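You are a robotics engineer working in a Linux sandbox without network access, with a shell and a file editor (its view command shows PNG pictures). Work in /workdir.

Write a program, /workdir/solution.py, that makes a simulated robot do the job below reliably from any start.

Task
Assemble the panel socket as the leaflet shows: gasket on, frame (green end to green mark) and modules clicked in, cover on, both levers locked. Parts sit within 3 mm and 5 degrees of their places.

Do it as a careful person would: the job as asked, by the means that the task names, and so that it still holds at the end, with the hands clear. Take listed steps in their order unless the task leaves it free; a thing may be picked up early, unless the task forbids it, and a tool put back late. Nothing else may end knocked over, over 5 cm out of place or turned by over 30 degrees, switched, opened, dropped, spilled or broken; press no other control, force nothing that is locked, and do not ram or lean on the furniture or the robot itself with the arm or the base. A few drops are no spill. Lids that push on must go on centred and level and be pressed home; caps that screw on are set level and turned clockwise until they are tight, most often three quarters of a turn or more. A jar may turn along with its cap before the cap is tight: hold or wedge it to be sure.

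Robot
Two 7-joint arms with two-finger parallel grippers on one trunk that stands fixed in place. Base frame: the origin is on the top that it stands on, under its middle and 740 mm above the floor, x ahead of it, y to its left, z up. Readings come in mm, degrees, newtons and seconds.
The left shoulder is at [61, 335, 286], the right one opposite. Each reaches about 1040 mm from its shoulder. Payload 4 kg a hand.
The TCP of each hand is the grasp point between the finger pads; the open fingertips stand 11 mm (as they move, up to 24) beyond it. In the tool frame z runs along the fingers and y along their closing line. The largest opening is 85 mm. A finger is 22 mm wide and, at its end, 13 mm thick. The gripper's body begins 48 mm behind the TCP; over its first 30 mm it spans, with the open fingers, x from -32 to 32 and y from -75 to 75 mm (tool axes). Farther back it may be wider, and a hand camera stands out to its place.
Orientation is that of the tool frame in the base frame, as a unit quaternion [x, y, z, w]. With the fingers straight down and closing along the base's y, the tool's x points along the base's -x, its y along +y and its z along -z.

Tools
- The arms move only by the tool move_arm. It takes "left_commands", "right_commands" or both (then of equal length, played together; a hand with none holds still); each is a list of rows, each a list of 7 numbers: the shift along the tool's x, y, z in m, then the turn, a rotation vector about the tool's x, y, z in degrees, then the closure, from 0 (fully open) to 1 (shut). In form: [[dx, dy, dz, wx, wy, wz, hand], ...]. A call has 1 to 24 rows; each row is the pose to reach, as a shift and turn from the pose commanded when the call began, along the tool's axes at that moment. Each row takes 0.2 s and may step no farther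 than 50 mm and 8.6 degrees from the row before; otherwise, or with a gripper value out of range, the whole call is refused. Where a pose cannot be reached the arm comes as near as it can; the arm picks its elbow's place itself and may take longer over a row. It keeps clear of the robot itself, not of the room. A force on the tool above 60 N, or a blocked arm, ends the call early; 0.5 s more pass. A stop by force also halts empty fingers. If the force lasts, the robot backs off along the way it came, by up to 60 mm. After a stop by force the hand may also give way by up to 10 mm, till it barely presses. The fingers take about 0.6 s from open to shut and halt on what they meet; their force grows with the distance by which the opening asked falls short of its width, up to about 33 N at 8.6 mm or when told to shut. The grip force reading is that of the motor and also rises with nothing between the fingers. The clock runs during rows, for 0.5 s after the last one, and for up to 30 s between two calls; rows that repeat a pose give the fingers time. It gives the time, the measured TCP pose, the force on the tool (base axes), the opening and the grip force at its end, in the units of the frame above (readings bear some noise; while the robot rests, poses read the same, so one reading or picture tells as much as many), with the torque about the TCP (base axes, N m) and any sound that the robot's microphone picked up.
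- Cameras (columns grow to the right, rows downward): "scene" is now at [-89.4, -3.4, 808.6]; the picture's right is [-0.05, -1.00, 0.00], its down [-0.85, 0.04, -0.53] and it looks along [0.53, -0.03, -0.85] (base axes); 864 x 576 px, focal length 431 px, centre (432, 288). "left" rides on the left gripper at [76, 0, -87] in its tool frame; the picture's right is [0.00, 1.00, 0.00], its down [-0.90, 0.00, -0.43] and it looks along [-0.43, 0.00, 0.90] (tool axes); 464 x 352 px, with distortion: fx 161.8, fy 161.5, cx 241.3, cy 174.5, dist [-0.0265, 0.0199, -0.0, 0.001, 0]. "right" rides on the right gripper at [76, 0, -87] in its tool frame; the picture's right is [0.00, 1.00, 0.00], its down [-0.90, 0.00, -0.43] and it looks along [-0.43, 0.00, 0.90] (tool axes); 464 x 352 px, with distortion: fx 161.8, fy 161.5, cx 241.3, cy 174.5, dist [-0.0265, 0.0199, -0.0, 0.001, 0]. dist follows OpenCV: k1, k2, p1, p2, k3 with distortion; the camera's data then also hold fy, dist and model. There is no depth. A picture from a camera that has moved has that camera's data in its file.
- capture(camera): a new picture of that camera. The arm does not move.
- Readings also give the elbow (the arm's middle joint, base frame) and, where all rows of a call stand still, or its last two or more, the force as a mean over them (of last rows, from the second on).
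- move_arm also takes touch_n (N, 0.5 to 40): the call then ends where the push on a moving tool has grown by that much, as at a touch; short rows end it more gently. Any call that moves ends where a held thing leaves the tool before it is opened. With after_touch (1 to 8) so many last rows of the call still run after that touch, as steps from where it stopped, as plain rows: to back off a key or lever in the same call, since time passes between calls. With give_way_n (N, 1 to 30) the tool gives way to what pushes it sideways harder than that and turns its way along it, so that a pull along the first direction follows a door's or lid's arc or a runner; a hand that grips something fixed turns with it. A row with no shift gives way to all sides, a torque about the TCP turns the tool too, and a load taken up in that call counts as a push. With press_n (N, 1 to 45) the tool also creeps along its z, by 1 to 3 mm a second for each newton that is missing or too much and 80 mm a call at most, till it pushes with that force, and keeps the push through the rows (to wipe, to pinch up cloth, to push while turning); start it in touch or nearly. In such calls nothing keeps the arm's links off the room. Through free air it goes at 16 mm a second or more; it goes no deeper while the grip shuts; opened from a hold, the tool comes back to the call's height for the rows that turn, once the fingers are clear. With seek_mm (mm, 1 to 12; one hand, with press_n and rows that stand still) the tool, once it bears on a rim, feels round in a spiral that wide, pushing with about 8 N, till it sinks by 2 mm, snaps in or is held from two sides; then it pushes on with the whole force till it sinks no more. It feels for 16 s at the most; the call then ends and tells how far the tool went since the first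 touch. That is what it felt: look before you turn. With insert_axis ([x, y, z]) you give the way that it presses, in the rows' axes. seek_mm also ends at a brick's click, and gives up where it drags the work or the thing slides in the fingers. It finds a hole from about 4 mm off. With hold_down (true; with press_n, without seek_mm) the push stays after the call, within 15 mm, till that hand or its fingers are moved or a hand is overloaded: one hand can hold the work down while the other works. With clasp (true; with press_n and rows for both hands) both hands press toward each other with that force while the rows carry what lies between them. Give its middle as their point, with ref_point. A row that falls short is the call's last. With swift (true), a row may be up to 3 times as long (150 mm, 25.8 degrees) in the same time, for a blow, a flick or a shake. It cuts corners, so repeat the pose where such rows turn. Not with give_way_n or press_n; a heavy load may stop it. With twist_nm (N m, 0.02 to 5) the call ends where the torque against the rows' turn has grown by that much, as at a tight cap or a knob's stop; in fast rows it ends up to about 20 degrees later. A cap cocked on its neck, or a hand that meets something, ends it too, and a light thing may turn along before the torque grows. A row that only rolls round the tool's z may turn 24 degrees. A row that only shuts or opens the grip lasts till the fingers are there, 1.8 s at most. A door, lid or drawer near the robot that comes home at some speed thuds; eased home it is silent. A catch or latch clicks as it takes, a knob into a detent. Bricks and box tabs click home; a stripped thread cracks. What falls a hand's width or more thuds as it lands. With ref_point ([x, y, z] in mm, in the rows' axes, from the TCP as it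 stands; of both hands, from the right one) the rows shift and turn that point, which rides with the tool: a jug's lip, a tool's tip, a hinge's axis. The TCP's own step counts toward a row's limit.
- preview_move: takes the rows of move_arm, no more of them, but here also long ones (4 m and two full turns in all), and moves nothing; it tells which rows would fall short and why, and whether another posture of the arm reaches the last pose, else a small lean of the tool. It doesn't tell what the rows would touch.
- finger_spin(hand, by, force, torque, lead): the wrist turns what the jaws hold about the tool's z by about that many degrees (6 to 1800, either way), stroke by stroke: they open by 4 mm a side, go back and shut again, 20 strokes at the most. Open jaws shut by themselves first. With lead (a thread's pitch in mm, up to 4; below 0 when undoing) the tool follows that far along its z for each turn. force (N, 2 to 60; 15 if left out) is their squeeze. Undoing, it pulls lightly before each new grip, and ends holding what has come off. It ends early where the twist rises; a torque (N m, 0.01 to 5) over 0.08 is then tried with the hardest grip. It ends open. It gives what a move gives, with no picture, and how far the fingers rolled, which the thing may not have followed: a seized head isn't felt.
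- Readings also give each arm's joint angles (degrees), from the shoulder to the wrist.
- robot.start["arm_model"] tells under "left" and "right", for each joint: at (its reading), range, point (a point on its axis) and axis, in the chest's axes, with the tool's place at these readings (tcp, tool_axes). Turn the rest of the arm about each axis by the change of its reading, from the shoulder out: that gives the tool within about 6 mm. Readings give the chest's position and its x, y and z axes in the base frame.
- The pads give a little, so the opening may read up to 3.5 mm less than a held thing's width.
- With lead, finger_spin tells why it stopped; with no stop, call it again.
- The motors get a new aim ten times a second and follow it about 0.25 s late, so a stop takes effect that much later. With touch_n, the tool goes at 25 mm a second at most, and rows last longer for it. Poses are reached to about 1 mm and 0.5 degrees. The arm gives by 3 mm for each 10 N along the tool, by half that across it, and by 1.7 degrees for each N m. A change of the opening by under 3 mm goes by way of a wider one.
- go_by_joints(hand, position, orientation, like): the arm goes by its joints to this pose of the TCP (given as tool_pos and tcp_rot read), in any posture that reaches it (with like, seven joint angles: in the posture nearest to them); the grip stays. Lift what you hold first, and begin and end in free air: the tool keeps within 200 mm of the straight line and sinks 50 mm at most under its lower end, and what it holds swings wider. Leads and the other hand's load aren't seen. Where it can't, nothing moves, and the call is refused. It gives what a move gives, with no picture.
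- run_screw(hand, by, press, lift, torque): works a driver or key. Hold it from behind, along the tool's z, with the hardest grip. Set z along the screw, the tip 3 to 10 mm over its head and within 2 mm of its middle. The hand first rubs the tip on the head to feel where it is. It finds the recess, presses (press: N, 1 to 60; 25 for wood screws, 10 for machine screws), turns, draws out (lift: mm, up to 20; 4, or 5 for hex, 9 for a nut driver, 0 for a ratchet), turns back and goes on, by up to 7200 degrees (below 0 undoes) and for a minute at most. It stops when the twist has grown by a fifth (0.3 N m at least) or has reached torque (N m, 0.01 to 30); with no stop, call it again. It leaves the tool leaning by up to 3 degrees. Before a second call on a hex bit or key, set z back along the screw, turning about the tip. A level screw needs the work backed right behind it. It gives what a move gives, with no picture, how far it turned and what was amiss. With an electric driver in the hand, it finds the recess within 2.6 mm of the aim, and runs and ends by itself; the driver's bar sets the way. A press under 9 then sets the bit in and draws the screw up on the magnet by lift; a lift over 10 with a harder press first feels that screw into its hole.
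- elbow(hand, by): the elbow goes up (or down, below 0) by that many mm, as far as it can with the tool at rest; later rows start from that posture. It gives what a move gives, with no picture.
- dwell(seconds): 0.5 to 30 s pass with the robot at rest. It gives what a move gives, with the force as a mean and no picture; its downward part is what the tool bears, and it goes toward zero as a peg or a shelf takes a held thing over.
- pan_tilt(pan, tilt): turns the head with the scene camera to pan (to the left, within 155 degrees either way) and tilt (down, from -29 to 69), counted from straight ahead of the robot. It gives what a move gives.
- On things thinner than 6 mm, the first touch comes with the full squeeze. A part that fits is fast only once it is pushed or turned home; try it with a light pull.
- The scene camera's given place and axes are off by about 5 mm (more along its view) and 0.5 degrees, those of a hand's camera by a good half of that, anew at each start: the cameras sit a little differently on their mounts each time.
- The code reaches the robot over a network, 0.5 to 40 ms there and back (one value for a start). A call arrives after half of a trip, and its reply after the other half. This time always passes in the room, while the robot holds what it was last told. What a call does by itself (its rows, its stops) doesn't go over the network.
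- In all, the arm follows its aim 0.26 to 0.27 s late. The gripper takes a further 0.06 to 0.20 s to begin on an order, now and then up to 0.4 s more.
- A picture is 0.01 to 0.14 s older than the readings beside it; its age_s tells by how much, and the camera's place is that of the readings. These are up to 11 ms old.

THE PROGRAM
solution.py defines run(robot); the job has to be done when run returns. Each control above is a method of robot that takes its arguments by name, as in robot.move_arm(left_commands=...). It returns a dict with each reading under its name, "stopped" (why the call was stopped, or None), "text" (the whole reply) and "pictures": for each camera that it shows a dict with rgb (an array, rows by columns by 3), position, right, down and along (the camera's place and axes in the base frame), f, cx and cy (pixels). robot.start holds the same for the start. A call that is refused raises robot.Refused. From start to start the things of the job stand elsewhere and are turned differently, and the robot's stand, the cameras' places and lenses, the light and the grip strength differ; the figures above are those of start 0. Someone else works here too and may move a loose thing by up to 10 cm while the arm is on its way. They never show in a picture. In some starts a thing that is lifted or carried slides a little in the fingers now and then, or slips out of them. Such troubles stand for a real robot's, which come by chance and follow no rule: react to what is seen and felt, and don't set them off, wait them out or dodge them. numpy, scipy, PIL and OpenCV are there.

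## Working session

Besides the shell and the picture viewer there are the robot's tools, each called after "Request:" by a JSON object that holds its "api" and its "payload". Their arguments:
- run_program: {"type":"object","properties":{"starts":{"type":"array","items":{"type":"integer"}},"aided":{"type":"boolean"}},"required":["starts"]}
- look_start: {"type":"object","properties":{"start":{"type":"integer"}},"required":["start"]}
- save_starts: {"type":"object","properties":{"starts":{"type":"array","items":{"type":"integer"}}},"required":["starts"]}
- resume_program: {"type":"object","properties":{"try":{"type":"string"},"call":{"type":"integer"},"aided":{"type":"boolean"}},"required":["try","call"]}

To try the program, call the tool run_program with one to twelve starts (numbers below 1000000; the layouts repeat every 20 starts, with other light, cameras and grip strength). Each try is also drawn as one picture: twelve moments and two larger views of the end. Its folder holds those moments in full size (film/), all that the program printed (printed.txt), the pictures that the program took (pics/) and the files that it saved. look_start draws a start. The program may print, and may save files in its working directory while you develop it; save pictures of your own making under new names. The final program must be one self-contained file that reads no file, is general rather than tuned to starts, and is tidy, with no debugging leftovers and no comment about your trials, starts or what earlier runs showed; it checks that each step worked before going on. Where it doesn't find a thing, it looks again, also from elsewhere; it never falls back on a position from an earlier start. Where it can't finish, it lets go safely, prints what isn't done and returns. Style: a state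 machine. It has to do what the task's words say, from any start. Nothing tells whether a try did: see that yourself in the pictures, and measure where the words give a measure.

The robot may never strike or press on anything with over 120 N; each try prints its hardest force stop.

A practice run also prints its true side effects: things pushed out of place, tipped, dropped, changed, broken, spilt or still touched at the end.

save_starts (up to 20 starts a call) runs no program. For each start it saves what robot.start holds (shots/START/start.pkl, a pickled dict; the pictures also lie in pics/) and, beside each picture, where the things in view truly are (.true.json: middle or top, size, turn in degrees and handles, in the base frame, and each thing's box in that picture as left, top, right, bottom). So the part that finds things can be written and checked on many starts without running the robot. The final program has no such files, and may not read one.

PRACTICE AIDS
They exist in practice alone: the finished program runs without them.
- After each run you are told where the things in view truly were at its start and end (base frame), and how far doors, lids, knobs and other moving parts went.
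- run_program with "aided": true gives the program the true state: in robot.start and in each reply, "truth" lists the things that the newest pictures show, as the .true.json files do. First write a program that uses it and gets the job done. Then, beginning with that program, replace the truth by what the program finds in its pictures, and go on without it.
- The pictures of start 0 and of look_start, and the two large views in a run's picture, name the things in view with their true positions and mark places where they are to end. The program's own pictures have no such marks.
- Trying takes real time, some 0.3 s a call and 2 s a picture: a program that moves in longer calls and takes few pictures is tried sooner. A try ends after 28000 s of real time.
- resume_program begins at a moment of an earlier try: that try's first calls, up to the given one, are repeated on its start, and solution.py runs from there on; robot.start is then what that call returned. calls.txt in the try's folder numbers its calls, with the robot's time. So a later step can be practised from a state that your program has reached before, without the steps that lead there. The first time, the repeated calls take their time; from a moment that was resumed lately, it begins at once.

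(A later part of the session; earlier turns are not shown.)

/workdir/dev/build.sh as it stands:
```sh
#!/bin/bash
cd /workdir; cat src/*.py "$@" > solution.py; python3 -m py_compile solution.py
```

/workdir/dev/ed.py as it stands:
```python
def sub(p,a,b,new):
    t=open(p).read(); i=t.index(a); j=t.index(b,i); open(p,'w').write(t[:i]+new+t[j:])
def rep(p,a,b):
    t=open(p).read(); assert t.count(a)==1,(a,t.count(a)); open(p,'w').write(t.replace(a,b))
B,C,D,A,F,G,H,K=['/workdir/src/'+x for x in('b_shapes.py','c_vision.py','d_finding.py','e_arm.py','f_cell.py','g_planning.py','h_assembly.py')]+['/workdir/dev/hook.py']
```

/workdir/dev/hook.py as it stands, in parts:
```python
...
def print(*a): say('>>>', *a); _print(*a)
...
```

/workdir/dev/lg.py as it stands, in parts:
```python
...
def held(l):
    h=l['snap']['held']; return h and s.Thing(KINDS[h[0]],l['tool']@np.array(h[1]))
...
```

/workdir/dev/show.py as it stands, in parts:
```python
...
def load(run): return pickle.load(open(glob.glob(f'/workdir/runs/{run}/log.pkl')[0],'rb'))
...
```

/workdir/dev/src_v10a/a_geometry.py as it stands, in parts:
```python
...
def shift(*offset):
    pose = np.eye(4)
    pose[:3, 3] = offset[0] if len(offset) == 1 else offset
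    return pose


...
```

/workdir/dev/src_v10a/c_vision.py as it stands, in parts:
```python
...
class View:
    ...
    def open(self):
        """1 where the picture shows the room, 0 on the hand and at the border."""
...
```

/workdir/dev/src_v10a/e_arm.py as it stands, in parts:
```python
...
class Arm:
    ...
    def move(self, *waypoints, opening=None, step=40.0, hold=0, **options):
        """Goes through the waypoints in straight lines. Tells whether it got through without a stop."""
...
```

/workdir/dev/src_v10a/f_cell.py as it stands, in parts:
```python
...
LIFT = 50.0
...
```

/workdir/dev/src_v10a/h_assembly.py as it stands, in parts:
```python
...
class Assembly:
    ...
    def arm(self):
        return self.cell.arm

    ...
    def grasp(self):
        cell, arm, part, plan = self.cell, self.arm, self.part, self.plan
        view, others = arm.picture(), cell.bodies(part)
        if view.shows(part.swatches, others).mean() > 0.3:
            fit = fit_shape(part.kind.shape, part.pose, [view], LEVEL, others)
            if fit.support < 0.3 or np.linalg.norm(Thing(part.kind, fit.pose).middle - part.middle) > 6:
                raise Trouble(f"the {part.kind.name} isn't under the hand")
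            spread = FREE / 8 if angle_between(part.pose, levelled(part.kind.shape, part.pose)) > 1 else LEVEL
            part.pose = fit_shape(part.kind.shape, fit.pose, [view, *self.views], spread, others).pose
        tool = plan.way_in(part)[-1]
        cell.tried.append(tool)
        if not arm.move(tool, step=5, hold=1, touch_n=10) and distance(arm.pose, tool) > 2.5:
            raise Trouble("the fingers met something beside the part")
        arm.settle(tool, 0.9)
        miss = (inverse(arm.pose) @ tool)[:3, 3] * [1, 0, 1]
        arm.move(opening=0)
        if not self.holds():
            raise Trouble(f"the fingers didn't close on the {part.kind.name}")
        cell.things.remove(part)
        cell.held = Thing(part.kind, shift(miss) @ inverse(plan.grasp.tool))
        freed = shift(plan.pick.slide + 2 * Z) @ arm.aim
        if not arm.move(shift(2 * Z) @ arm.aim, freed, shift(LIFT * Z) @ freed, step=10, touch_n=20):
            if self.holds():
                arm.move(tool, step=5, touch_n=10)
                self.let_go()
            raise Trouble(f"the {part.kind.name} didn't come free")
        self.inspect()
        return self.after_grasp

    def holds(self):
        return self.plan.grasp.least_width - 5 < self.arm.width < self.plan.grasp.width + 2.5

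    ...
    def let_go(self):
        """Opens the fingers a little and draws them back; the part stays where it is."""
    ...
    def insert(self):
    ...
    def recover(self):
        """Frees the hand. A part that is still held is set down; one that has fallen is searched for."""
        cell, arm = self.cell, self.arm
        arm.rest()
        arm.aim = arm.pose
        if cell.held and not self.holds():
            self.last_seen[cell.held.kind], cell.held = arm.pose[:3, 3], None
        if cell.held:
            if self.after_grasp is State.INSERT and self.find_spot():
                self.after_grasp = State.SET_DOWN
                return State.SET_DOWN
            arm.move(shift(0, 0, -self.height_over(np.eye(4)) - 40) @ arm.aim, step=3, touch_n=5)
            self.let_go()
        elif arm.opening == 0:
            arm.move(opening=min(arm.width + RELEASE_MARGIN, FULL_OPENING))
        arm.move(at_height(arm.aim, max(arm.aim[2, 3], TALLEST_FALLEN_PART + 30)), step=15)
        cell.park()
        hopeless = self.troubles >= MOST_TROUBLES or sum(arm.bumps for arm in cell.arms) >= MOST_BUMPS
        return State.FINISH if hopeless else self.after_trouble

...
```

```bash
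cd /workdir; cat > /tmp/e.py <<'EOF'
import sys; sys.path.insert(0,'/workdir/dev')
from ed import *
rep(H,'''        if not arm.move(shift(2 * Z) @ arm.aim, freed, shift(LIFT * Z) @ freed, step=10, touch_n=20):
            if self.holds():
                arm.move(tool, step=5, touch_n=10)
                self.let_go()
            raise''','''        if not arm.move(shift(2 * Z) @ arm.aim, freed, shift(LIFT * Z) @ freed, step=10, touch_n=20) and self.holds():
            arm.move(tool, step=5, touch_n=10)
            self.let_go()
            raise''')
rep(H,'''        if cell.held and not self.holds():
            self.last_seen''','''        if cell.held and not self.holds():
            print(f"recover: the {cell.held.kind.name} has been dropped")
            self.last_seen''')
EOF
python3 /tmp/e.py; awk 'length>120' src/*.py; bash dev/build.sh dev/hook.py dev/drop.py
```

```text
(no output)
```

Request:
{"api": "run_program", "payload": {"starts": [77,78,87,88,89,90], "aided": true}}

```text
start 77: the program ran to its end; ended at 754 s after 423 calls; force stops 0; side effects: none; picture: runs/035_start77/film.png
truly, at the start (base frame, mm): gasket middle [357.0, 193.0, 17.0], turned 137.0 degrees; socket cover middle [382.0, -37.0, 21.0], turned -110.0 degrees; module frame middle [266.0, 173.0, 23.0], turned 150.0 degrees; orange power module middle [545.0, -386.0, 17.0], turned -66.0 degrees; white signal module middle [658.0, -28.0, 17.0], turned 30.0 degrees; blue air module middle [733.0, -324.0, 17.0], turned 53.0 degrees; white signal module middle [598.0, 21.0, 17.0], turned -24.0 degrees; purple data module middle [534.0, -292.0, 17.0], turned 117.0 degrees; yellow brake module middle [438.0, -148.0, 17.0], turned -176.0 degrees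; left locking lever middle [582.0, -87.0, 52.0], turned to 45.0 degrees (shut 0.0, open 45.0); leaflet middle [222.0, -239.0, 133.0], turned 134.0 degrees; right locking lever middle [478.0, 16.0, 52.0], turned to 45.0 degrees (shut 0.0, open 45.0); ribbed parts board middle [299.0, 131.0, 7.0], turned 137.0 degrees; module stand middle [675.0, -223.0, 6.0], turned 135.0 degrees
truly, at the end (base frame, mm): gasket middle [410.0, 144.0, 6.0], turned 54.0 degrees; socket cover middle [354.0, -71.0, 21.0], turned 180.0 degrees; module frame middle [513.0, -195.0, 11.0], turned 0.0 degrees; orange power module middle [545.0, -386.0, 17.0], turned -66.0 degrees; white signal module middle [658.0, -28.0, 17.0], turned 30.0 degrees; blue air module middle [733.0, -324.0, 17.0], turned 53.0 degrees; white signal module middle [598.0, 21.0, 17.0], turned -24.0 degrees; purple data module middle [534.0, -292.0, 17.0], turned 117.0 degrees; yellow brake module middle [438.0, -148.0, 17.0], turned -176.0 degrees
truly, parts that move: left locking lever turns from 0 (shut) to 45 (open) degrees: 45 at the start, 45 to 45 on the way, 45 at the end; right locking lever turns from 0 (shut) to 45 (open) degrees: 45 at the start, 45 to 45 on the way, 45 at the end
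insert: dropped
recover: the gasket has been dropped
grasp: the gasket has left the fingers
recover: the gasket has been dropped
approach: there is no way to take the gasket
approach: there is no way to take the gasket
approach: there is no way to take the gasket
approach: there is no way to take the gasket
approach: there is no way to take the gasket
approach: there is no way to take the gasket
Not done: gasket, frame, orange module, white module, blue module, white module, purple module, yellow module, cover, lever at the green end, lever at the plain end
troubles 7 moves 11 cpu229 388 MB

start 78: the program ran to its end; ended at 2836 s after 1626 calls; force stops 0; side effects: module on the floor; picture: runs/035_start78/film.png
truly, at the start (base frame, mm): gasket middle [278.0, 213.0, 17.0], turned 141.0 degrees; socket cover middle [298.0, -6.0, 21.0], turned 14.0 degrees; module frame middle [172.0, 115.0, 22.0], turned -121.0 degrees; orange power module middle [361.0, -74.0, 17.0], turned 114.0 degrees; white signal module middle [753.0, -202.0, 17.0], turned 118.0 degrees; blue air module middle [361.0, -129.0, 17.0], turned 128.0 degrees; white signal module middle [461.0, -76.0, 17.0], turned 133.0 degrees; purple data module middle [517.0, -78.0, 17.0], turned -148.0 degrees; yellow brake module middle [553.0, -22.0, 17.0], turned 40.0 degrees; right locking lever middle [408.0, 87.0, 52.0], turned to 45.0 degrees (shut 0.0, open 45.0); left locking lever middle [511.0, -17.0, 52.0], turned to 45.0 degrees (shut 0.0, open 45.0); leaflet middle [227.0, -240.0, 133.0], turned 132.0 degrees; module stand middle [605.0, -152.0, 6.0], turned 135.0 degrees; ribbed parts board middle [224.0, 147.0, 7.0], turned 141.0 degrees
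truly, at the end (base frame, mm): gasket middle [460.0, 36.0, 65.0], turned 135.0 degrees; socket cover middle [298.0, -6.0, 21.0], turned 14.0 degrees; module frame middle [459.0, 36.0, 75.0], turned 135.0 degrees; orange power module middle [491.0, 4.0, 84.0], turned 135.0 degrees; white signal module middle [453.0, 42.0, 84.0], turned -45.0 degrees; blue air module middle [466.0, 29.0, 84.0], turned 135.0 degrees; white signal module middle [478.0, 17.0, 84.0], turned 135.0 degrees; purple data module middle [441.0, 54.0, 84.0], turned 135.0 degrees; yellow brake module middle [1121.0, 1753.0, -733.0], turned 79.0 degrees; connector hood middle [494.0, -719.0, 28.0], turned 140.0 degrees
truly, parts that move: right locking lever turns from 0 (shut) to 45 (open) degrees: 45 at the start, 45 to 45 on the way, 45 at the end; left locking lever turns from 0 (shut) to 45 (open) degrees: 45 at the start, 45 to 45 on the way, 45 at the end
insert: dropped
recover: the gasket has been dropped
insert: dropped
recover: the frame has been dropped
set_down: the right arm was stopped on its way
recover: the frame has been dropped
search: the frame isn't found
insert: dropped
recover: the white module has been dropped
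insert: dropped
recover: the blue module has been dropped
insert: dropped
recover: the white module has been dropped
insert: dropped
recover: the purple module has been dropped
search: the purple module isn't found
insert: dropped
recover: the yellow module has been dropped
search: the yellow module isn't found
search: the yellow module isn't found
search: the yellow module isn't found
search: the yellow module isn't found
search: the yellow module isn't found
search: the yellow module isn't found
Not done: yellow module, cover, lever at the green end, lever at the plain end
troubles 9 moves 0 cpu928 407 MB

start 87: the program ran to its end; ended at 1235 s after 654 calls; force stops 0; side effects: module on the floor; picture: runs/035_start87/film.png
truly, at the start (base frame, mm): gasket middle [423.0, 155.0, 17.0], turned 121.0 degrees; socket cover middle [411.0, -62.0, 28.0], turned -110.0 degrees; module frame middle [355.0, 135.0, 25.0], turned -71.0 degrees; orange power module middle [770.0, -336.0, 17.0], turned 96.0 degrees; white signal module middle [591.0, 14.0, 17.0], turned 59.0 degrees; blue air module middle [629.0, -170.0, 23.0], turned -125.0 degrees; white signal module middle [479.0, -150.0, 17.0], turned -98.0 degrees; purple data module middle [367.0, -185.0, 17.0], turned -78.0 degrees; yellow brake module middle [551.0, -270.0, 17.0], turned 47.0 degrees; leaflet middle [274.0, -294.0, 133.0], turned 133.0 degrees; left locking lever middle [582.0, -87.0, 52.0], turned to 45.0 degrees (shut 0.0, open 45.0); right locking lever middle [478.0, 16.0, 52.0], turned to 45.0 degrees (shut 0.0, open 45.0); ribbed parts board middle [351.0, 111.0, 7.0], turned 121.0 degrees; module stand middle [646.0, -197.0, 6.0], turned 129.0 degrees
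truly, at the end (base frame, mm): gasket middle [530.0, -35.0, 65.0], turned -45.0 degrees; socket cover middle [411.0, -62.0, 28.0], turned -110.0 degrees; module frame middle [529.0, -34.0, 75.0], turned 135.0 degrees; white signal module middle [591.0, 14.0, 17.0], turned 59.0 degrees; blue air module middle [629.0, -170.0, 23.0], turned -125.0 degrees; white signal module middle [479.0, -150.0, 17.0], turned -98.0 degrees; purple data module middle [367.0, -185.0, 17.0], turned -78.0 degrees; yellow brake module middle [551.0, -270.0, 17.0], turned 47.0 degrees
truly, parts that move: left locking lever turns from 0 (shut) to 45 (open) degrees: 45 at the start, 45 to 45 on the way, 45 at the end; right locking lever turns from 0 (shut) to 45 (open) degrees: 45 at the start, 45 to 45 on the way, 45 at the end
insert: dropped
recover: the gasket has been dropped
insert: dropped
recover: the frame has been dropped
insert: dropped
recover: the orange module has been dropped
search: the orange module isn't found
search: the orange module isn't found
search: the orange module isn't found
search: the orange module isn't found
search: the orange module isn't found
search: the orange module isn't found
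Not done: orange module, white module, blue module, white module, purple module, yellow module, cover, lever at the green end, lever at the plain end
troubles 6 moves 0 cpu492 393 MB

start 88: the program ran to its end; ended at 1626 s after 942 calls; force stops 0; side effects: module on the floor; picture: runs/035_start88/film.png
truly, at the start (base frame, mm): gasket middle [467.0, 130.0, 17.0], turned 117.0 degrees; socket cover middle [281.0, 42.0, 27.0], turned -56.0 degrees; module frame middle [432.0, 8.0, 26.0], turned 93.0 degrees; orange power module middle [800.0, -273.0, 17.0], turned 115.0 degrees; white signal module middle [501.0, -110.0, 17.0], turned 36.0 degrees; blue air module middle [483.0, -159.0, 17.0], turned 41.0 degrees; white signal module middle [624.0, 6.0, 17.0], turned -97.0 degrees; purple data module middle [397.0, -138.0, 17.0], turned 29.0 degrees; yellow brake module middle [665.0, -87.0, 17.0], turned -162.0 degrees; leaflet middle [253.0, -249.0, 133.0], turned 136.0 degrees; left locking lever middle [582.0, -87.0, 52.0], turned to 45.0 degrees (shut 0.0, open 45.0); right locking lever middle [478.0, 16.0, 52.0], turned to 45.0 degrees (shut 0.0, open 45.0); ribbed parts board middle [391.0, 92.0, 7.0], turned 117.0 degrees; module stand middle [675.0, -223.0, 6.0], turned 135.0 degrees
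truly, at the end (base frame, mm): gasket middle [530.0, -36.0, 65.0], turned 135.0 degrees; socket cover middle [281.0, 42.0, 27.0], turned -56.0 degrees; module frame middle [529.0, -34.0, 75.0], turned 135.0 degrees; orange power module middle [562.0, -66.0, 84.0], turned -45.0 degrees; white signal module middle [549.0, -54.0, 84.0], turned -45.0 degrees; blue air module middle [537.0, -42.0, 84.0], turned 135.0 degrees; white signal module middle [408.0, 787.0, -733.0], turned -86.0 degrees; purple data module middle [397.0, -138.0, 17.0], turned 29.0 degrees; yellow brake module middle [665.0, -87.0, 17.0], turned -162.0 degrees
truly, parts that move: left locking lever turns from 0 (shut) to 45 (open) degrees: 45 at the start, 45 to 45 on the way, 45 at the end; right locking lever turns from 0 (shut) to 45 (open) degrees: 45 at the start, 45 to 45 on the way, 45 at the end
insert: the right arm was stopped on its way
recover: the gasket has been dropped
insert: dropped
recover: the orange module has been dropped
insert: dropped
recover: the blue module has been dropped
insert: dropped
recover: the white module has been dropped
search: the white module isn't found
search: the white module isn't found
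search: the white module isn't found
search: the white module isn't found
search: the white module isn't found
search: the white module isn't found
Not done: white module, purple module, yellow module, cover, lever at the green end, lever at the plain end
troubles 7 moves 0 cpu609 426 MB

start 89: the simulator could not run this start; take another

start 90: the program ran to its end; ended at 2035 s after 1214 calls; force stops 0; side effects: none; picture: runs/035_start90/film.png
truly, at the start (base frame, mm): gasket middle [711.0, 138.0, 17.0], turned 67.0 degrees; socket cover middle [522.0, 90.0, 21.0], turned 176.0 degrees; module frame middle [668.0, 266.0, 14.0], turned -157.0 degrees; orange power module middle [345.0, 39.0, 17.0], turned 108.0 degrees; white signal module middle [292.0, -41.0, 17.0], turned 32.0 degrees; blue air module middle [151.0, 12.0, 17.0], turned 33.0 degrees; white signal module middle [584.0, -66.0, 17.0], turned -86.0 degrees; purple data module middle [373.0, -157.0, 20.0], turned 112.0 degrees; yellow brake module middle [235.0, -304.0, 17.0], turned 41.0 degrees; left locking lever middle [408.0, -87.0, 52.0], turned to 45.0 degrees (shut 0.0, open 45.0); leaflet middle [317.0, 264.0, 133.0], turned 56.0 degrees; right locking lever middle [511.0, 16.0, 52.0], turned to 45.0 degrees (shut 0.0, open 45.0); module stand middle [265.0, -168.0, 6.0], turned 45.0 degrees; ribbed parts board middle [632.0, 171.0, 7.0], turned 67.0 degrees
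truly, at the end (base frame, mm): socket cover middle [459.0, -36.0, 88.0], turned -135.0 degrees
truly, parts that move: left locking lever turns from 0 (shut) to 45 (open) degrees: 45 at the start, -0 to 45 on the way, 0 at the end; right locking lever turns from 0 (shut) to 45 (open) degrees: 45 at the start, -0 to 45 on the way, 0 at the end
insert: dropped
recover: the gasket has been dropped
check: the gasket doesn't sit in its place
check: the gasket doesn't sit in its place
check: the gasket doesn't sit in its place
insert: dropped
recover: the frame has been dropped
insert: dropped
recover: the orange module has been dropped
grasp: the white module has left the fingers
recover: the white module has been dropped
insert: dropped
recover: the yellow module has been dropped
search: the yellow module isn't found
insert: dropped
recover: the cover has been dropped
The socket is assembled.
troubles 5 moves 0 cpu479 430 MB
```

```bash
cd /workdir; for s in 78 87 88; do echo == $s; grep -n -A4 "DROP" runs/035_start$s/dev.txt | grep -v "CHOOSE\|recover" | cut -c1-200; done; grep -h "DROP" runs/03[123]*/dev.txt | grep -c module
```

```text
== 78
17:[141 237s] DROP gasket 10 11 [-0.  0. 92.]
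18-[143 238s] >>> insert: dropped
--
41:[241 422s] DROP frame 2 20 [247. 136. 101.]
42-[243 424s] >>> insert: dropped
--
120:[561 980s] DROP white module 3 8 [-62.  52. 120.]
121-[563 981s] >>> insert: dropped
--
176:[743 1260s] DROP blue module 4 11 [-33. 126. 120.]
177-[745 1261s] >>> insert: dropped
--
201:[830 1399s] DROP white module 5 16 [-271.  -28.  120.]
202-[832 1401s] >>> insert: dropped
--
258:[1010 1683s] DROP purple module 9 15 [-18.  12. 120.]
259-[1012 1685s] >>> insert: dropped
--
305:[1210 2043s] DROP yellow module 8 16 [-25. -11. 120.]
306-[1211 2044s]     move_arm thud, thud, thud, thud 
307-[1212 2044s]     move_arm thud, thud 
308-[1212 2044s] >>> insert: dropped
== 87
17:[132 231s] DROP gasket 6 26 [163. -44.  97.]
18-[134 232s] >>> insert: dropped
--
40:[233 408s] DROP frame 12 24 [111.   1.  95.]
41-[235 410s] >>> insert: dropped
--
76:[370 657s] DROP orange module 12 13 [-44.   0. 109.]
77-[372 659s] >>> insert: dropped
== 88
54:[247 404s] DROP orange module 7 13 [-149.   -8.   96.]
55-[249 406s] >>> insert: dropped
--
89:[370 598s] DROP blue module 10 17 [-23.  41. 120.]
90-[372 600s] >>> insert: dropped
--
129:[502 818s] DROP white module 9 12 [  9.   0. 120.]
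130-[504 820s] >>> insert: dropped
43
```

```bash
cd /workdir; grep -v "fit calib\|elbow" runs/035_start77/dev.txt | cut -c1-230 | head -90
```

```text
[17 28s]     fit locate 0.65 [0. 0. 0.] r[-0.  0. -0.]
[31 50s] located [529.6 -38.    0. ] r[ -0.   -0.  135.1] [0.34, 0.57] [array([-0., -0.])]
[74 111s] socket [530.6 -35.4   0. ] r[ -0.    0.  135.2] ['[-4.3 -1.7 -1.8] r[-0.1  0.2 -0.1]', '[-1.4  0.7  1.3] r[ 0.2 -0.2 -0.1]'] gfowbwpyc
[131 218s] survey soc0.34[0 0] lea0.57[ 77 415] boa0.58[283  44] sta0.70[-235   31] fra0.60[333  38] cov0.60[103 106] gas0.85[284 -40] ora0.69[-258  238] yel0.57[-14 145] blu0.64[-347   62] pur0.55[-183  180] whi0.55[-84 -95] whi0
[131 218s] CHOOSE gasket cpu69
[141 245s]   look gasket 0.87 [285. -40.  17.] tilt0 err[-0.1  0.6 -0.5] tilt0 2
[143 251s]   plan right INSERT cost1.7 g1.4 p0.0 w52.0 open68.0 d4.5 lean0 slide[0. 0. 0.]
[145 252s]     fit grasp 0.84 [-0.2  0.  -0. ] r[0.  0.  0.1]
[151 260s]     in hand [ 0.1 -0.1  0.3] r[ 0.  -0.2 -0.2] w51.9 sup0.91/0.91 err[-0.1  0.5 -1.4] tilt0
[153 265s]     move_arm thud 
[153 265s] DROP gasket 13 28 [143. -45.  95.]
[155 267s] >>> insert: dropped
[156 268s] >>> recover: the gasket has been dropped
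[163 280s]    recover -> CHOOSE 
[163 280s] CHOOSE gasket cpu73
[187 313s]     found 0.90 t175 err[ 0.1  0.4 -1.2] tilt174 | 0.09 t77 err[ 150.2 -143.5   87.4] tilt174 | 0.08 t90 err[ 153.7 -113.8  118. ] tilt174
[201 357s]     found 0.96 t6 err[ 0.2  0.5 -1.3] tilt174
[201 357s]    search -> ORIENT 
[201 357s]   look gasket 0.96 [208. -42.   5.] tilt6 err[ 0.2  0.5 -1.3] tilt174 3
[209 370s]   look cover 0.83 [105. 106.  20.] tilt0 err[-0.1  0.3 -0.5] tilt0 2
[211 377s]   plan right SET_DOWN cost2.7 g0.0 p0.0 w52.0 open68.0 d10.0 lean0 slide[0. 0. 0.]
[213 378s]     fit grasp 0.87 [-0.3 -0.2  0. ] r[-0. -0. -0.]
[218 386s]     in hand [ 0.1 -0.   0.1] r[ 0.  -0.4 -0.1] w52.2 sup0.92/0.92 err[-0.3  0.2  0.7] tilt0
[222 391s]     in hand [ 0.1 -0.   0. ] r[ 0.  -0.1  0. ] w52.2 sup0.94/0.94 err[0.2 0.5 0.2] tilt0
[224 395s]     move_arm  the force on the tool changed by as much as was asked; the c
[226 397s]    set_down -> CHOOSE 
[226 397s] CHOOSE gasket cpu132
[234 404s]   look gasket 0.95 [208. -42.   5.] tilt5 err[ 0.4  0.8 -1.2] tilt174 2
[243 417s]   look frame 0.74 [333.  38.  21.] tilt12 err[ 1.7 -0.6 -2.1] tilt12 2
[246 431s]   plan right SET_DOWN cost4.0 g0.0 p0.0 w36.6 open52.6 d10.0 lean12 slide[0. 0. 0.]
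[248 432s]     fit grasp 0.68 [-0.2 -0.1 -0. ] r[-0.1  0.   0.4]
[254 441s]     in hand [ 0.2  0.1 -0. ] r[ 0.  -0.5  0.1] w36.6 sup0.79/0.79 err[ 1.8 -1.1 -1.3] tilt12
[259 449s]     in hand [ 0.4 -0.2 -0.1] r[ 0.1 -0.  -0.1] w36.6 sup0.81/0.81 err[-1.3 -0.  -1.3] tilt1
[261 454s]     move_arm  the force on the tool changed by as much as was asked; the c
[263 456s]    set_down -> CHOOSE 
[263 456s] CHOOSE gasket cpu147
[271 465s]   look gasket 0.97 [208. -42.   5.] tilt6 err[ 0.3  0.5 -1.1] tilt174 2
[274 472s]   plan right SET_DOWN cost11.2 g2.3 p4.2 w52.0 open59.0 d2.5 lean6 slide[0. 0. 0.]
[276 473s]     fit grasp 0.95 [-0.   0.3 -0. ] r[ 0. -0. -0.]
[279 478s]     move_arm  the held thing left the tool; the commanded pose is now the 
[281 479s] >>> grasp: the gasket has left the fingers
[282 480s] >>> recover: the gasket has been dropped
[289 495s]    recover -> CHOOSE 
[289 495s] CHOOSE gasket cpu152
[313 527s]     found 0.87 t174 err[ 0.1 -0.4 -1.3] tilt174 | 0.40 t82 err[ 113.9 -115.6  114. ] tilt174 | 0.13 t96 err[ 104.9 -108.2  126.7] tilt174
[327 571s]     found 0.94 t174 err[-0.1 -0.5 -0.8] tilt174
[327 571s]    search -> ORIENT 
[327 571s]   look gasket 0.94 [212. -42.   5.] tilt6 err[-0.1 -0.5 -0.8] tilt174 3
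[327 571s] >>> approach: there is no way to take the gasket
[334 591s]    recover -> CHOOSE 
[334 591s] CHOOSE gasket cpu205
[345 606s]   look gasket 0.97 [212. -42.   5.] tilt6 err[ 0.1 -0.5 -1.2] tilt174 2
[345 606s] >>> approach: there is no way to take the gasket
[352 624s]    recover -> CHOOSE 
[352 624s] CHOOSE gasket cpu211
[364 640s]   look gasket 0.94 [212. -42.   5.] tilt6 err[ 0.1 -0.4 -1.1] tilt174 2
[364 640s] >>> approach: there is no way to take the gasket
[370 658s]    recover -> CHOOSE 
[370 658s] CHOOSE gasket cpu216
[380 672s]   look gasket 0.96 [212. -42.   5.] tilt6 err[-0.1 -0.6 -1.1] tilt174 2
[380 672s] >>> approach: there is no way to take the gasket
[387 691s]    recover -> CHOOSE 
[387 691s] CHOOSE gasket cpu222
[399 707s]   look gasket 0.96 [212. -42.   5.] tilt7 err[ 0.  -0.5 -1. ] tilt174 2
[399 707s] >>> approach: there is no way to take the gasket
[406 723s]    recover -> CHOOSE 
[406 723s] CHOOSE gasket cpu225
[416 737s]   look gasket 0.95 [211. -42.   5.] tilt7 err[ 0.1 -0.6 -1. ] tilt174 2
[416 737s] >>> approach: there is no way to take the gasket
[423 754s]    recover -> CHOOSE 
[423 754s] CHOOSE gasket cpu229
[423 754s] >>> Not done: gasket, frame, orange module, white module, blue module, white module, purple module, yellow module, cover, lever at the green end, lever at the plain end
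[423 754s] >>> troubles 7 moves 11 cpu229 388 MB
```

```bash
cd /workdir; sed -n 368,380p runs/035_start87/calls.txt | cut -c1-260; echo; sed -n 500,510p runs/035_start88/calls.txt | cut -c1-260; echo; sed -n 76,84p runs/035_start87/dev.txt | cut -c1-200;  sed -n 129,137p runs/035_start88/dev.txt | cut -c1-200; echo; grep -h "DROP.*module" runs/03[1235]*/dev.txt | awk -F'[][]' '{print $4}' | awk '{ if ($1>-70 && $1<70 && $2>-30 && $2<30) print }' | wc -l; grep -h "LOST" runs/0[23]*/dev.txt | sed 's/.*\] \[/[/' | cut -c1-80 | tail -40
```

```text
368 653.6 s capture
369 653.8 s preview_move
370 657.1 s move_arm
371 658.1 s move_arm
372 658.9 s move_arm
373 659.9 s dwell
374 661.0 s move_arm
375 661.8 s move_arm
376 662.1 s preview_move
377 667.7 s move_arm
378 668.8 s move_arm
379 670.6 s go_by_joints
380 671.0 s preview_move

500 815.2 s capture
501 815.4 s preview_move
502 818.4 s move_arm
503 819.4 s move_arm
504 820.1 s move_arm
505 821.1 s dwell
506 822.6 s move_arm
507 823.3 s move_arm
508 823.6 s preview_move
509 829.0 s move_arm
510 830.1 s move_arm

[370 657s] DROP orange module 12 13 [-44.   0. 109.]
[372 659s] >>> insert: dropped
[373 660s] >>> recover: the orange module has been dropped
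[379 671s]    recover -> CHOOSE 
[379 671s] CHOOSE orange module cpu216
[399 699s]     found 0.07 t0 err[-321.5   54.6  761. ] tilt90
[411 741s]     found 0.08 t3 err[-331.5   60.9  761.8] tilt90 | 0.03 t90 err[-333.5   57.4  740.5] tilt90
[411 741s] >>> search: the orange module isn't found
[417 756s]    recover -> CHOOSE 
[502 818s] DROP white module 9 12 [  9.   0. 120.]
[504 820s] >>> insert: dropped
[505 821s] >>> recover: the white module has been dropped
[512 834s]    recover -> CHOOSE 
[512 834s] CHOOSE white module cpu233
[533 863s]     found 0.27 t155 err[120.8 -26.4 -30.3] tilt0 | 0.12 t89 err[-112.4   64.7  -77.6] tilt0 | 0.09 t111 err[ 50.4 -43.9 -44.3] tilt0
[545 905s]     found 0.12 t157 err[121.3 -27.  -28.6] tilt0 | 0.04 t100 err[ 85.7 -13.2 -75.1] tilt0 | 0.03 t19 err[103.9 -62.6 -66.8] tilt0
[558 926s]     found 0.10 t90 err[-113.6   66.4  -76.5] tilt0
[571 945s]     found 0.02 t125 err[ 62.6 -45.7 -54.7] tilt0

23
[-96.4   4.6 143.8] insert
[-27.1  18.3 163.8] insert
[-140.3   14.7  186.3] set_down
[132.8  83.1 138.6] insert
[127.4 -55.6 116.2] insert
[118.  -51.1 115.8] insert
[ -0.2 151.1  39.3] set_down
[-16.4 -96.   78.4] grasp
[163.7 -45.7 115.5] insert
[-174.3  103.3  165.5] insert
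[-206.7  177.3  226.7] set_down
[-182.7  199.4   49.8] set_down
[ 29.1 128.  124.1] insert
[363.   65.3  88.4] grasp
[253.8  -2.6  62. ] grasp
[-143.1  -59.2  169. ] insert
[198.8  10.5  33.3] grasp
[-270.2  218.8   79.2] set_down
[ -0.5   0.4 115.7] insert
```

```bash
cd /workdir; export OMP_NUM_THREADS=1; cat dev/y2.py; cat dev/z5.py; python3 - <<'EOF'
import pickle
L=pickle.load(open('/workdir/runs/035_start77/log.pkl','rb'))
print([(x['calls'],x['tag']) for x in L if x['calls']>260])
EOF
```

```text
from lg import *
import collections
run,calls=sys.argv[1],int(sys.argv[2])
L=logs(run); l=[x for x in L if x['calls']<=calls][-1]
c=cell_from(l,int(run.split('start')[1])); c.leaflet=c.things[1]; part=c.things[l['snap']['part']]
if len(sys.argv)>3: part.pose=s.best_of(s.fit_thing(part.kind,w,[x['view'] for x in L if x['calls']<=calls][-2:],c.bodies(part),s.LEVEL) for w in s.turned_over(part,180)).pose
print(part.kind.name,fmt(part.pose),part.middle)
depths = s.GASKET_DEPTHS if part.kind is s.GASKET_KIND else (10, 15, 22, 30)
G=list(s.grasps_on(part,depths,True)); print(len(G))
cnt=collections.Counter(); B=c.bodies(part); spots=s.free_spots(part,c,c.things[0]); print(spots)
for g in G:
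    tool=part.pose@g.tool; lean=round(180-s.tilt_of(tool))
    st=min(a.strain(tool) for a in c.arms); fr=c.forearm_room(tool)
    hand=s.Body(s.gripper_solids(g.width),tool); gaps=[hand.gap(b) for b in B]; k=int(np.argmin(gaps))
    why='strain' if st>=1 else 'gap '+(['robot']+[t.kind.name for t in c.things if t is not part])[k] if min(gaps)<0 else 'pick' if not s.pick_with(g,part,B) else 'forearm' if fr<=5 else 'ok'
    cnt[(why,lean)]+=1
for k in sorted(cnt): print(k,cnt[k])
t0=time.time(); P=s.moving_plans(part,c,c.things[0]); print(len(P),time.time()-t0)
for p in P[:5]: print(p.arm.side,round(p.cost,1),fmt(p.goal))
import sys; sys.path.insert(0,'/workdir/dev')
from lg import *
run,a,b=sys.argv[1],int(sys.argv[2]),int(sys.argv[3]); p=list(map(float,sys.argv[4].split(','))); r=int(sys.argv[5]) if len(sys.argv)>5 else 70
L=at(logs(run),a,b)
ims=[overlay(l['view'],[],crop(l['view'],p,r),max(1,round(210/r))) for l in L]
ims=[cv2.cvtColor(i,cv2.COLOR_RGB2BGR) for i in ims]; n=3 if len(ims)<=6 else 4
ims+=[ims[0]*0]*(-len(ims)%n)
cv2.imwrite('/tmp/v.png',np.vstack([np.hstack(ims[i:i+n]) for i in range(0,len(ims),n)])); print([l['calls'] for l in L])
[(267, 'look'), (271, 'look'), (276, 'grasp'), (281, 'grasp'), (295, 'search'), (299, 'search'), (304, 'search'), (309, 'search'), (313, 'search'), (317, 'search'), (322, 'search'), (327, 'search'), (340, 'look'), (345, 'look'), (359, 'look'), (364, 'look'), (376, 'look'), (380, 'look'), (394, 'look'), (399, 'look'), (412, 'look'), (416, 'look')]
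```

```bash
cd /workdir/dev; export OMP_NUM_THREADS=1; python3 z5.py 035_start77 276 345 410,144,5 70; python3 y2.py 035_start77 345
```

```text
[276, 281, 295, 299, 304, 309, 313, 317, 322, 327, 340, 345]
gasket [409.6 143.6   2.7] r[ 4.9  3.5 54.1] [409.9 143.5   5.2]
18
[(np.float64(4.505330377588666), array([424. ,  70.2,  -0. ])), (np.float64(4.980482204648644), array([353.5,  34.6,  -0. ])), (np.float64(5.143404516219275), array([ 602.5, -317.9,    0. ])), (np.float64(5.1742568108424445), array([ 637.1, -141. ,    0. ]))]
('gap board', 6) 14
('pick', 6) 4
0 2.705731153488159
```

View /tmp/v.png

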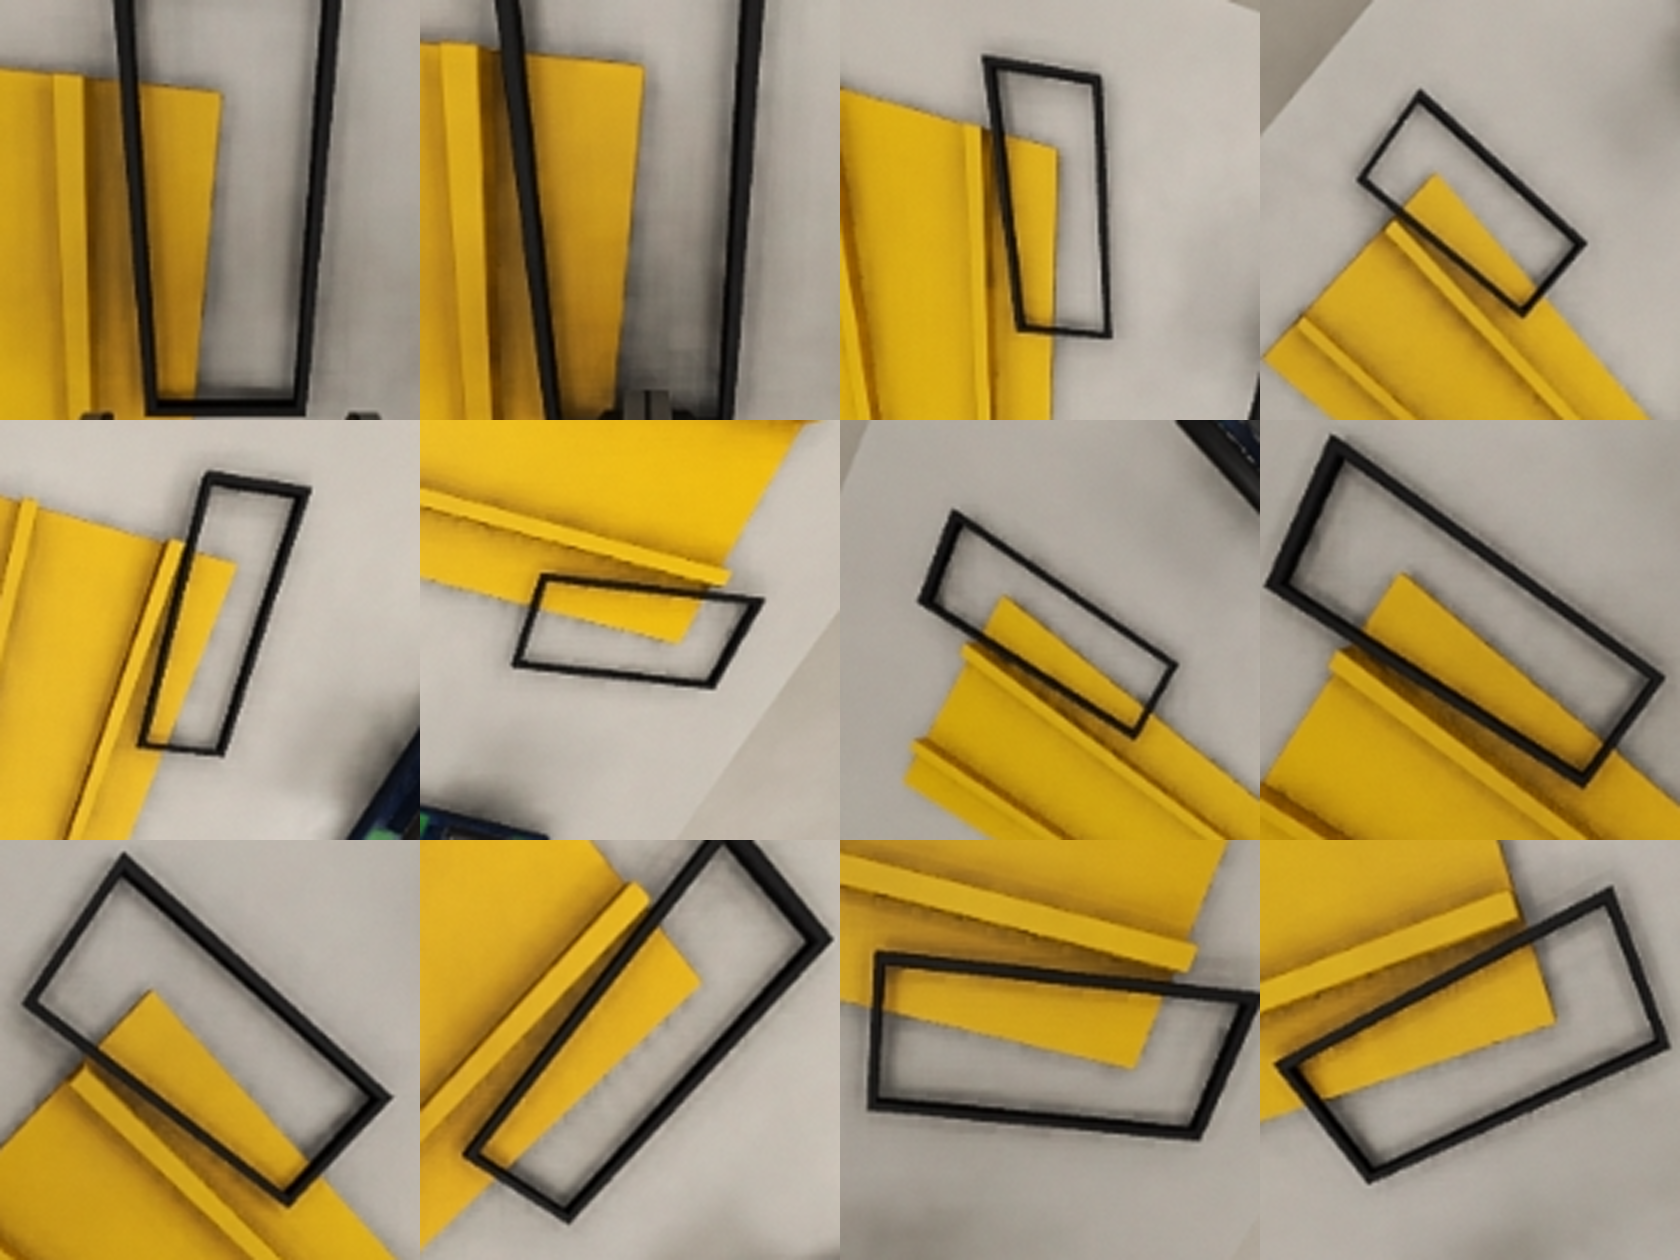

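```bash
cd /workdir; cat dev/resume.py; grep -v "fit calib\|elbow" runs/035_start90/dev.txt | cut -c1-200 | sed -n 5,62p
```

```text
RESUME = {'things': [[0, [[0.7066965726817211, -0.7075166912921579, -0.0002927505870462578, 530.3285374937493], [0.7075167481846861, 0.7066965506811044, 0.00019050878337464143, 35.65657778401562], [7.209768600017212e-05, -0.0003417578476527334, 0.999999939001747, 0.026541199849019537], [0.0, 0.0, 0.0, 1.0]], 0.2900141966478265, False], [1, [[0.6284935057232307, -0.38894598669552727, 0.6735851339639003, 414.6808625487599], [0.7778148144340234, 0.31409257395932116, -0.5443803536412511, 302.8322163853335], [0.00016646527720075554, 0.8660640128864905, 0.4999330933957668, 4.307902761774054], [0.0, 0.0, 0.0, 1.0]], 0.568965205870393, False], [2, [[0.7051530291378677, -0.7090550807824167, -0.00031291265603337393, 654.9602243057606], [0.7090550449446679, 0.7051530961992966, -0.00023272099312892302, 269.2498850951502], [0.00038566333082466655, -5.776838413866268e-05, 0.9999999239633017, 0.012007715873763649], [0.0, 0.0, 0.0, 1.0]], 0.31210137976089863, False], [3, [[0.7079935626370122, -0.7062188729665377, -0.00013685914029940152, 342.59243455760753], [0.7062188862263856, 0.707993548982098, 0.00013905717357033976, -109.13046309616595], [-1.309411945533252e-06, -0.00019510409335842983, 0.9999999809663389, -0.05445034182125258], [0.0, 0.0, 0.0, 1.0]], 0.6660448417220218, False], [4, [[0.7065203906854275, -0.7076926857746613, -6.83794646271556e-06, 650.5261701078188], [0.7076926857351837, 0.7065203907183734, -7.488650699075223e-06, 273.50782275811696], [1.0130811932589922e-05, 4.517197204788599e-07, 0.9999999999485814, 13.988655248795967], [0.0, 0.0, 0.0, 1.0]], 0.5966378603228063, False], [5, [[0.7085224146464795, -0.7056883078908073, -7.052023917183645e-06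, 590.1198834807936], [0.7056883079126641, 0.7085224146592044, 9.226264873164187e-07, 332.91341169977744], [4.345430289291313e-06, -5.630232372011612e-06, 0.9999999999747089, 13.998553401966447], [0.0, 0.0, 0.0, 1.0]], 0.7877557458148404, False], [7, [[0.7595712768884495, -0.6504240734521209, 2.186939736739894e-08, 279.0408879614783], [0.6504240734520019, 0.75957127688833, 5.797531146783331e-07, 73.49322900639095], [-3.936967485555263e-07, -4.2613943104114836e-07, 0.9999999999998316, 0.0014022044288555984], [0.0, 0.0, 0.0, 1.0]], 0.8628228718108248, False], [8, [[0.9914243765441872, 0.13068169569929702, -1.76800614182162e-06, 694.5368719428947], [-0.1306816956980831, 0.9914243765456123, 7.860114545109849e-07, 88.3474072957171], [1.8555616966025782e-06, -5.482248755868126e-07, 0.999999999998128, -0.0055770992758493055], [0.0, 0.0, 0.0, 1.0]], 0.7435169534016567, False], [9, [[0.993422808882054, -0.11450381125824967, 4.7394504442878444e-07, 221.60074360520665], [0.11450381125782512, 0.9934228088818586, 8.427180823870692e-07, -26.227225394971466], [-5.673222495266135e-07, -7.829068505598526e-07, 0.9999999999995327, 0.0008170889593986121], [0.0, 0.0, 0.0, 1.0]], 0.5790372435918743, False], [10, [[-0.9147220743293625, -0.4040835640261529, 4.302381781191528e-06, 179.04803147386738], [0.4040835640246701, -0.9147220743392858, -1.2471943631710402e-06, 30.426473285892175], [4.439454330712577e-06, 5.976855489420247e-07, 0.9999999999899672, -5.516912371176987e-05], [0.0, 0.0, 0.0, 1.0]], 0.5961186604922778, False], [11, [[-0.8550559633931795, -0.5185357263081105, 2.80758683660319e-06, 524.7958528247059], [0.5185357263145055, -0.8550559633903339, 2.4730796985380124e-06, 142.9578579142291], [1.118263689701967e-06, 3.5704556236560956e-06, 0.9999999999930008, -0.012323740899771521], [0.0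, 0.0, 0.0, 1.0]], 0.8105536146607366, False], [11, [[-0.8241118999638288, -0.5664270264871092, 1.7260253844246937e-06, 405.8867601946987], [0.5664270264893199, -0.8241118999631012, 1.2943088434951533e-06, 162.10009140227749], [6.893065493132668e-07, 2.0443227462812494e-06, 0.9999999999976729, -0.007187411145407717], [0.0, 0.0, 0.0, 1.0]], 0.7873788012472315, False], [6, [[0.7066965726817211, -0.7075166912921579, -0.0002927505870462578, 530.3103869573524], [0.7075167481846861, 0.7066965506811044, 0.00019050878337464143, 35.668389328584844], [7.209768600017212e-05, -0.0003417578476527334, 0.999999939001747, 62.026537417957336], [0.0, 0.0, 0.0, 1.0]], 1.0, True]], 'floor': 0, 'arm': 0, 'arms': [[[[0.8660254037844384, 0.5000000000000002, -1.0618059422971515e-16, 467.82537218977063], [0.5000000000000002, -0.8660254037844384, -6.145709917868272e-17, 42.89481824245972], [-1.2268364158120206e-16, 1.3311201678137487e-19, -1.0, 128.52653726546168], [0.0, 0.0, 0.0, 1.0]], [[-0.0026477313576062783, -0.9051063714554212, -0.4251769583002578, 75.55615666570654], [0.9999624519211978, 0.001111890000770084, -0.008594093807535912, 1.3958331860061768], [0.008251319070578194, -0.42518374857398705, 0.9050694424640399, -87.1385144059627], [0.0, 0.0, 0.0, 1.0]], 85.0], [[[0.90630778703665, 0.4226182617406994, -1.0939097738871119e-16, 229.04730469627978], [0.4226182617406994, -0.90630778703665, -5.3144971395145505e-17, -692.52311481466], [-1.2160193007021465e-16, 1.9350767031271176e-18, -1.0, 380.0], [0.0, 0.0, 0.0, 1.0]], [[-0.008028428877140803, -0.9043661343290037, -0.4266818948685059, 76.99208690198331], [0.9999656323880285, -0.006378242243130557, -0.005296420366453482, 2.107957475772524], [0.0020684227263616933, -0.42670975276492323, 0.9043862606888291, -92.87109545964505], [0.0, 0.0, 0.0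, 1.0]], 85.0]], 'left': 8, 'levers': {'lever at the green end': 0, 'lever at the plain end': 180}, 'calls': 122, 'part': 12, 'held': None}
[102 140s] CHOOSE gasket cpu60
[110 178s]   look gasket 0.76 [300. -54.  16.] tilt0 err[-0.7  0.3 -0.5] tilt0 2
[112 183s]   plan left INSERT cost1.5 g0.6 p0.0 w52.0 open68.0 d7.0 lean0 slide[0. 0. 0.]
[114 184s]     fit grasp 0.78 [-1.  -0.6 -0. ] r[ 0.  0. -0.]
[119 192s]     in hand [-0.4 -0.   0.4] r[-0.  -0.2 -0. ] w52.0 sup0.83/0.83 err[ 0.  -0.6 -0.7] tilt0
[121 194s]     move_arm thud 
[121 194s] DROP gasket 2 12 [261. -48.  96.]
[123 196s] >>> insert: dropped
[124 197s] >>> recover: the gasket has been dropped
[131 208s]    recover -> CHOOSE 
[131 208s] CHOOSE gasket cpu63
[157 247s]     found 0.63 t180 err[-0.3 -0.2 -0.6] tilt0 | 0.10 t14 err[-239.1 -174.6   51.8] tilt0 | 0.10 t99 err[-167.6  -89.9   91.6] tilt0
[174 301s]     found 0.76 t180 err[-0.4 -0.3 -0.5] tilt0
[174 301s]    search -> ORIENT 
[174 301s]   look gasket 0.76 [301. -53.  16.] tilt0 err[-0.4 -0.3 -0.5] tilt0 3
[176 307s]   plan left INSERT cost1.7 g0.9 p0.0 w52.0 open68.0 d7.0 lean0 slide[0. 0. 0.]
[178 308s]     fit grasp 0.75 [-0.7 -0.6 -0. ] r[ 0.  0. -0.]
[184 317s]     in hand [-0.7  0.   0.2] r[-0.  -0.3 -0.1] w51.9 sup0.84/0.84 err[-0.1 -0.9 -1.2] tilt0
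[188 322s]     in hand [-0.   0.   0.3] r[-0.   0.4  0. ] w51.9 sup0.78/0.78 err[-0.4 -0.9 -1. ] tilt0
[191 327s]     down to 4.6 [-0.4 -1.7  2.8] [-0.4 -0. ]
[192 328s]     down to 3.1 [-0.4 -2.8  2.8] [-0.8 -0.1]
[202 337s]     fit check 0.64 [0.7 0.5 2.4] r[-0.1  2.8  0.1]
[202 337s] >>> check: the gasket doesn't sit in its place
[209 351s]    recover -> CHOOSE 
[209 351s] CHOOSE gasket cpu103
[219 364s]   look gasket 0.63 [ 1.  0. 69.] tilt6 err[ 0.1  1.1 -1.4] tilt5 2
[228 373s]     fit check 0.79 [1.1 0.2 3.9] r[-0.4  5.1  0.2]
[228 373s] >>> check: the gasket doesn't sit in its place
[235 384s]    recover -> CHOOSE 
[235 384s] CHOOSE gasket cpu107
[244 396s]   look gasket 0.67 [ 1.  0. 69.] tilt6 err[-0.1  0.9 -1.5] tilt5 2
[253 406s]     fit check 0.76 [0.9 0.4 4.1] r[-0.   5.4  0.1]
[253 406s] >>> check: the gasket doesn't sit in its place
[260 418s]    recover -> CHOOSE 
[260 418s] CHOOSE gasket cpu112
[269 430s]   look gasket 0.65 [ 1.  0. 69.] tilt6 err[-0.   1.1 -1.4] tilt5 2
[272 437s]   plan left INSERT cost1.2 g0.6 p0.5 w52.0 open68.0 d7.0 lean6 slide[0. 0. 0.]
[274 438s]     fit grasp 0.78 [-0.2 -0.6 -0. ] r[-0.  -0.   0.2]
[279 446s]     in hand [-0.6 -0.1 -0.2] r[ 0.  -0.3 -0.3] w51.7 sup0.79/0.79 err[ 1.2  0.8 -1.6] tilt5
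[283 449s]     in hand [0.  0.  0.1] r[ 0.  -0.7  0. ] w51.7 sup0.77/0.77 err[ 0.8  0.5 -1.2] tilt0
[285 453s]     down to 2.7 [1.  1.7 0.7] [ 0.4 -0.3]
[295 462s]     fit check 0.69 [-0.2 -0.3 -1.7] r[-0.3 -1.   0.5]
[295 462s]    check -> CHOOSE err[ 0.4 -0.1 -0.5] tilt0
[295 462s] CHOOSE frame cpu118
[303 471s]   look frame 0.78 [362.  65.  14.] tilt3 err[ 1.4  0.8 -0. ] tilt4 2
[305 480s]   plan left INSERT cost0.4 g0.0 p0.0 w36.6 open52.6 d12.0 lean3 slide[0. 0. 0.]
[307 481s]     fit grasp 0.81 [ 0.2  0.3 -0. ] r[-0.  -0.  -0.1]
[314 491s]     in hand [-0.4  0.2  0.4] r[-0.1 -0.1 -0.1] w36.7 sup0.79/0.79 err[ 0.5  0.6 -0.7] tilt4
[316 495s] DROP frame 17 26 [104.  19.  96.]
[318 498s] >>> insert: dropped
[319 499s] >>> recover: the frame has been dropped
[326 511s]    recover -> CHOOSE 
[326 511s] CHOOSE frame cpu124
[351 554s]     found 0.27 t136 err[-208.    32.9  -12.6] tilt0 | 0.15 t23 err[-10.6 -10.   17.9] tilt0 | 0.11 t99 err[ 16.4 -72.6 -14.3] tilt0
[363 598s]     found 0.04 t125 err[-237.3   19.5  -20.7] tilt0
[375 610s]     found 0.64 t0 err[ 0.7 -1.  -0. ] tilt0 | 0.00 t6 err[  8.2 -14.5 -20.1] tilt0
[375 610s]    search -> ORIENT 
[375 610s]   look frame 0.64 [132.  24.  52.] tilt0 err[ 0.7 -1.  -0. ] tilt0 3
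```

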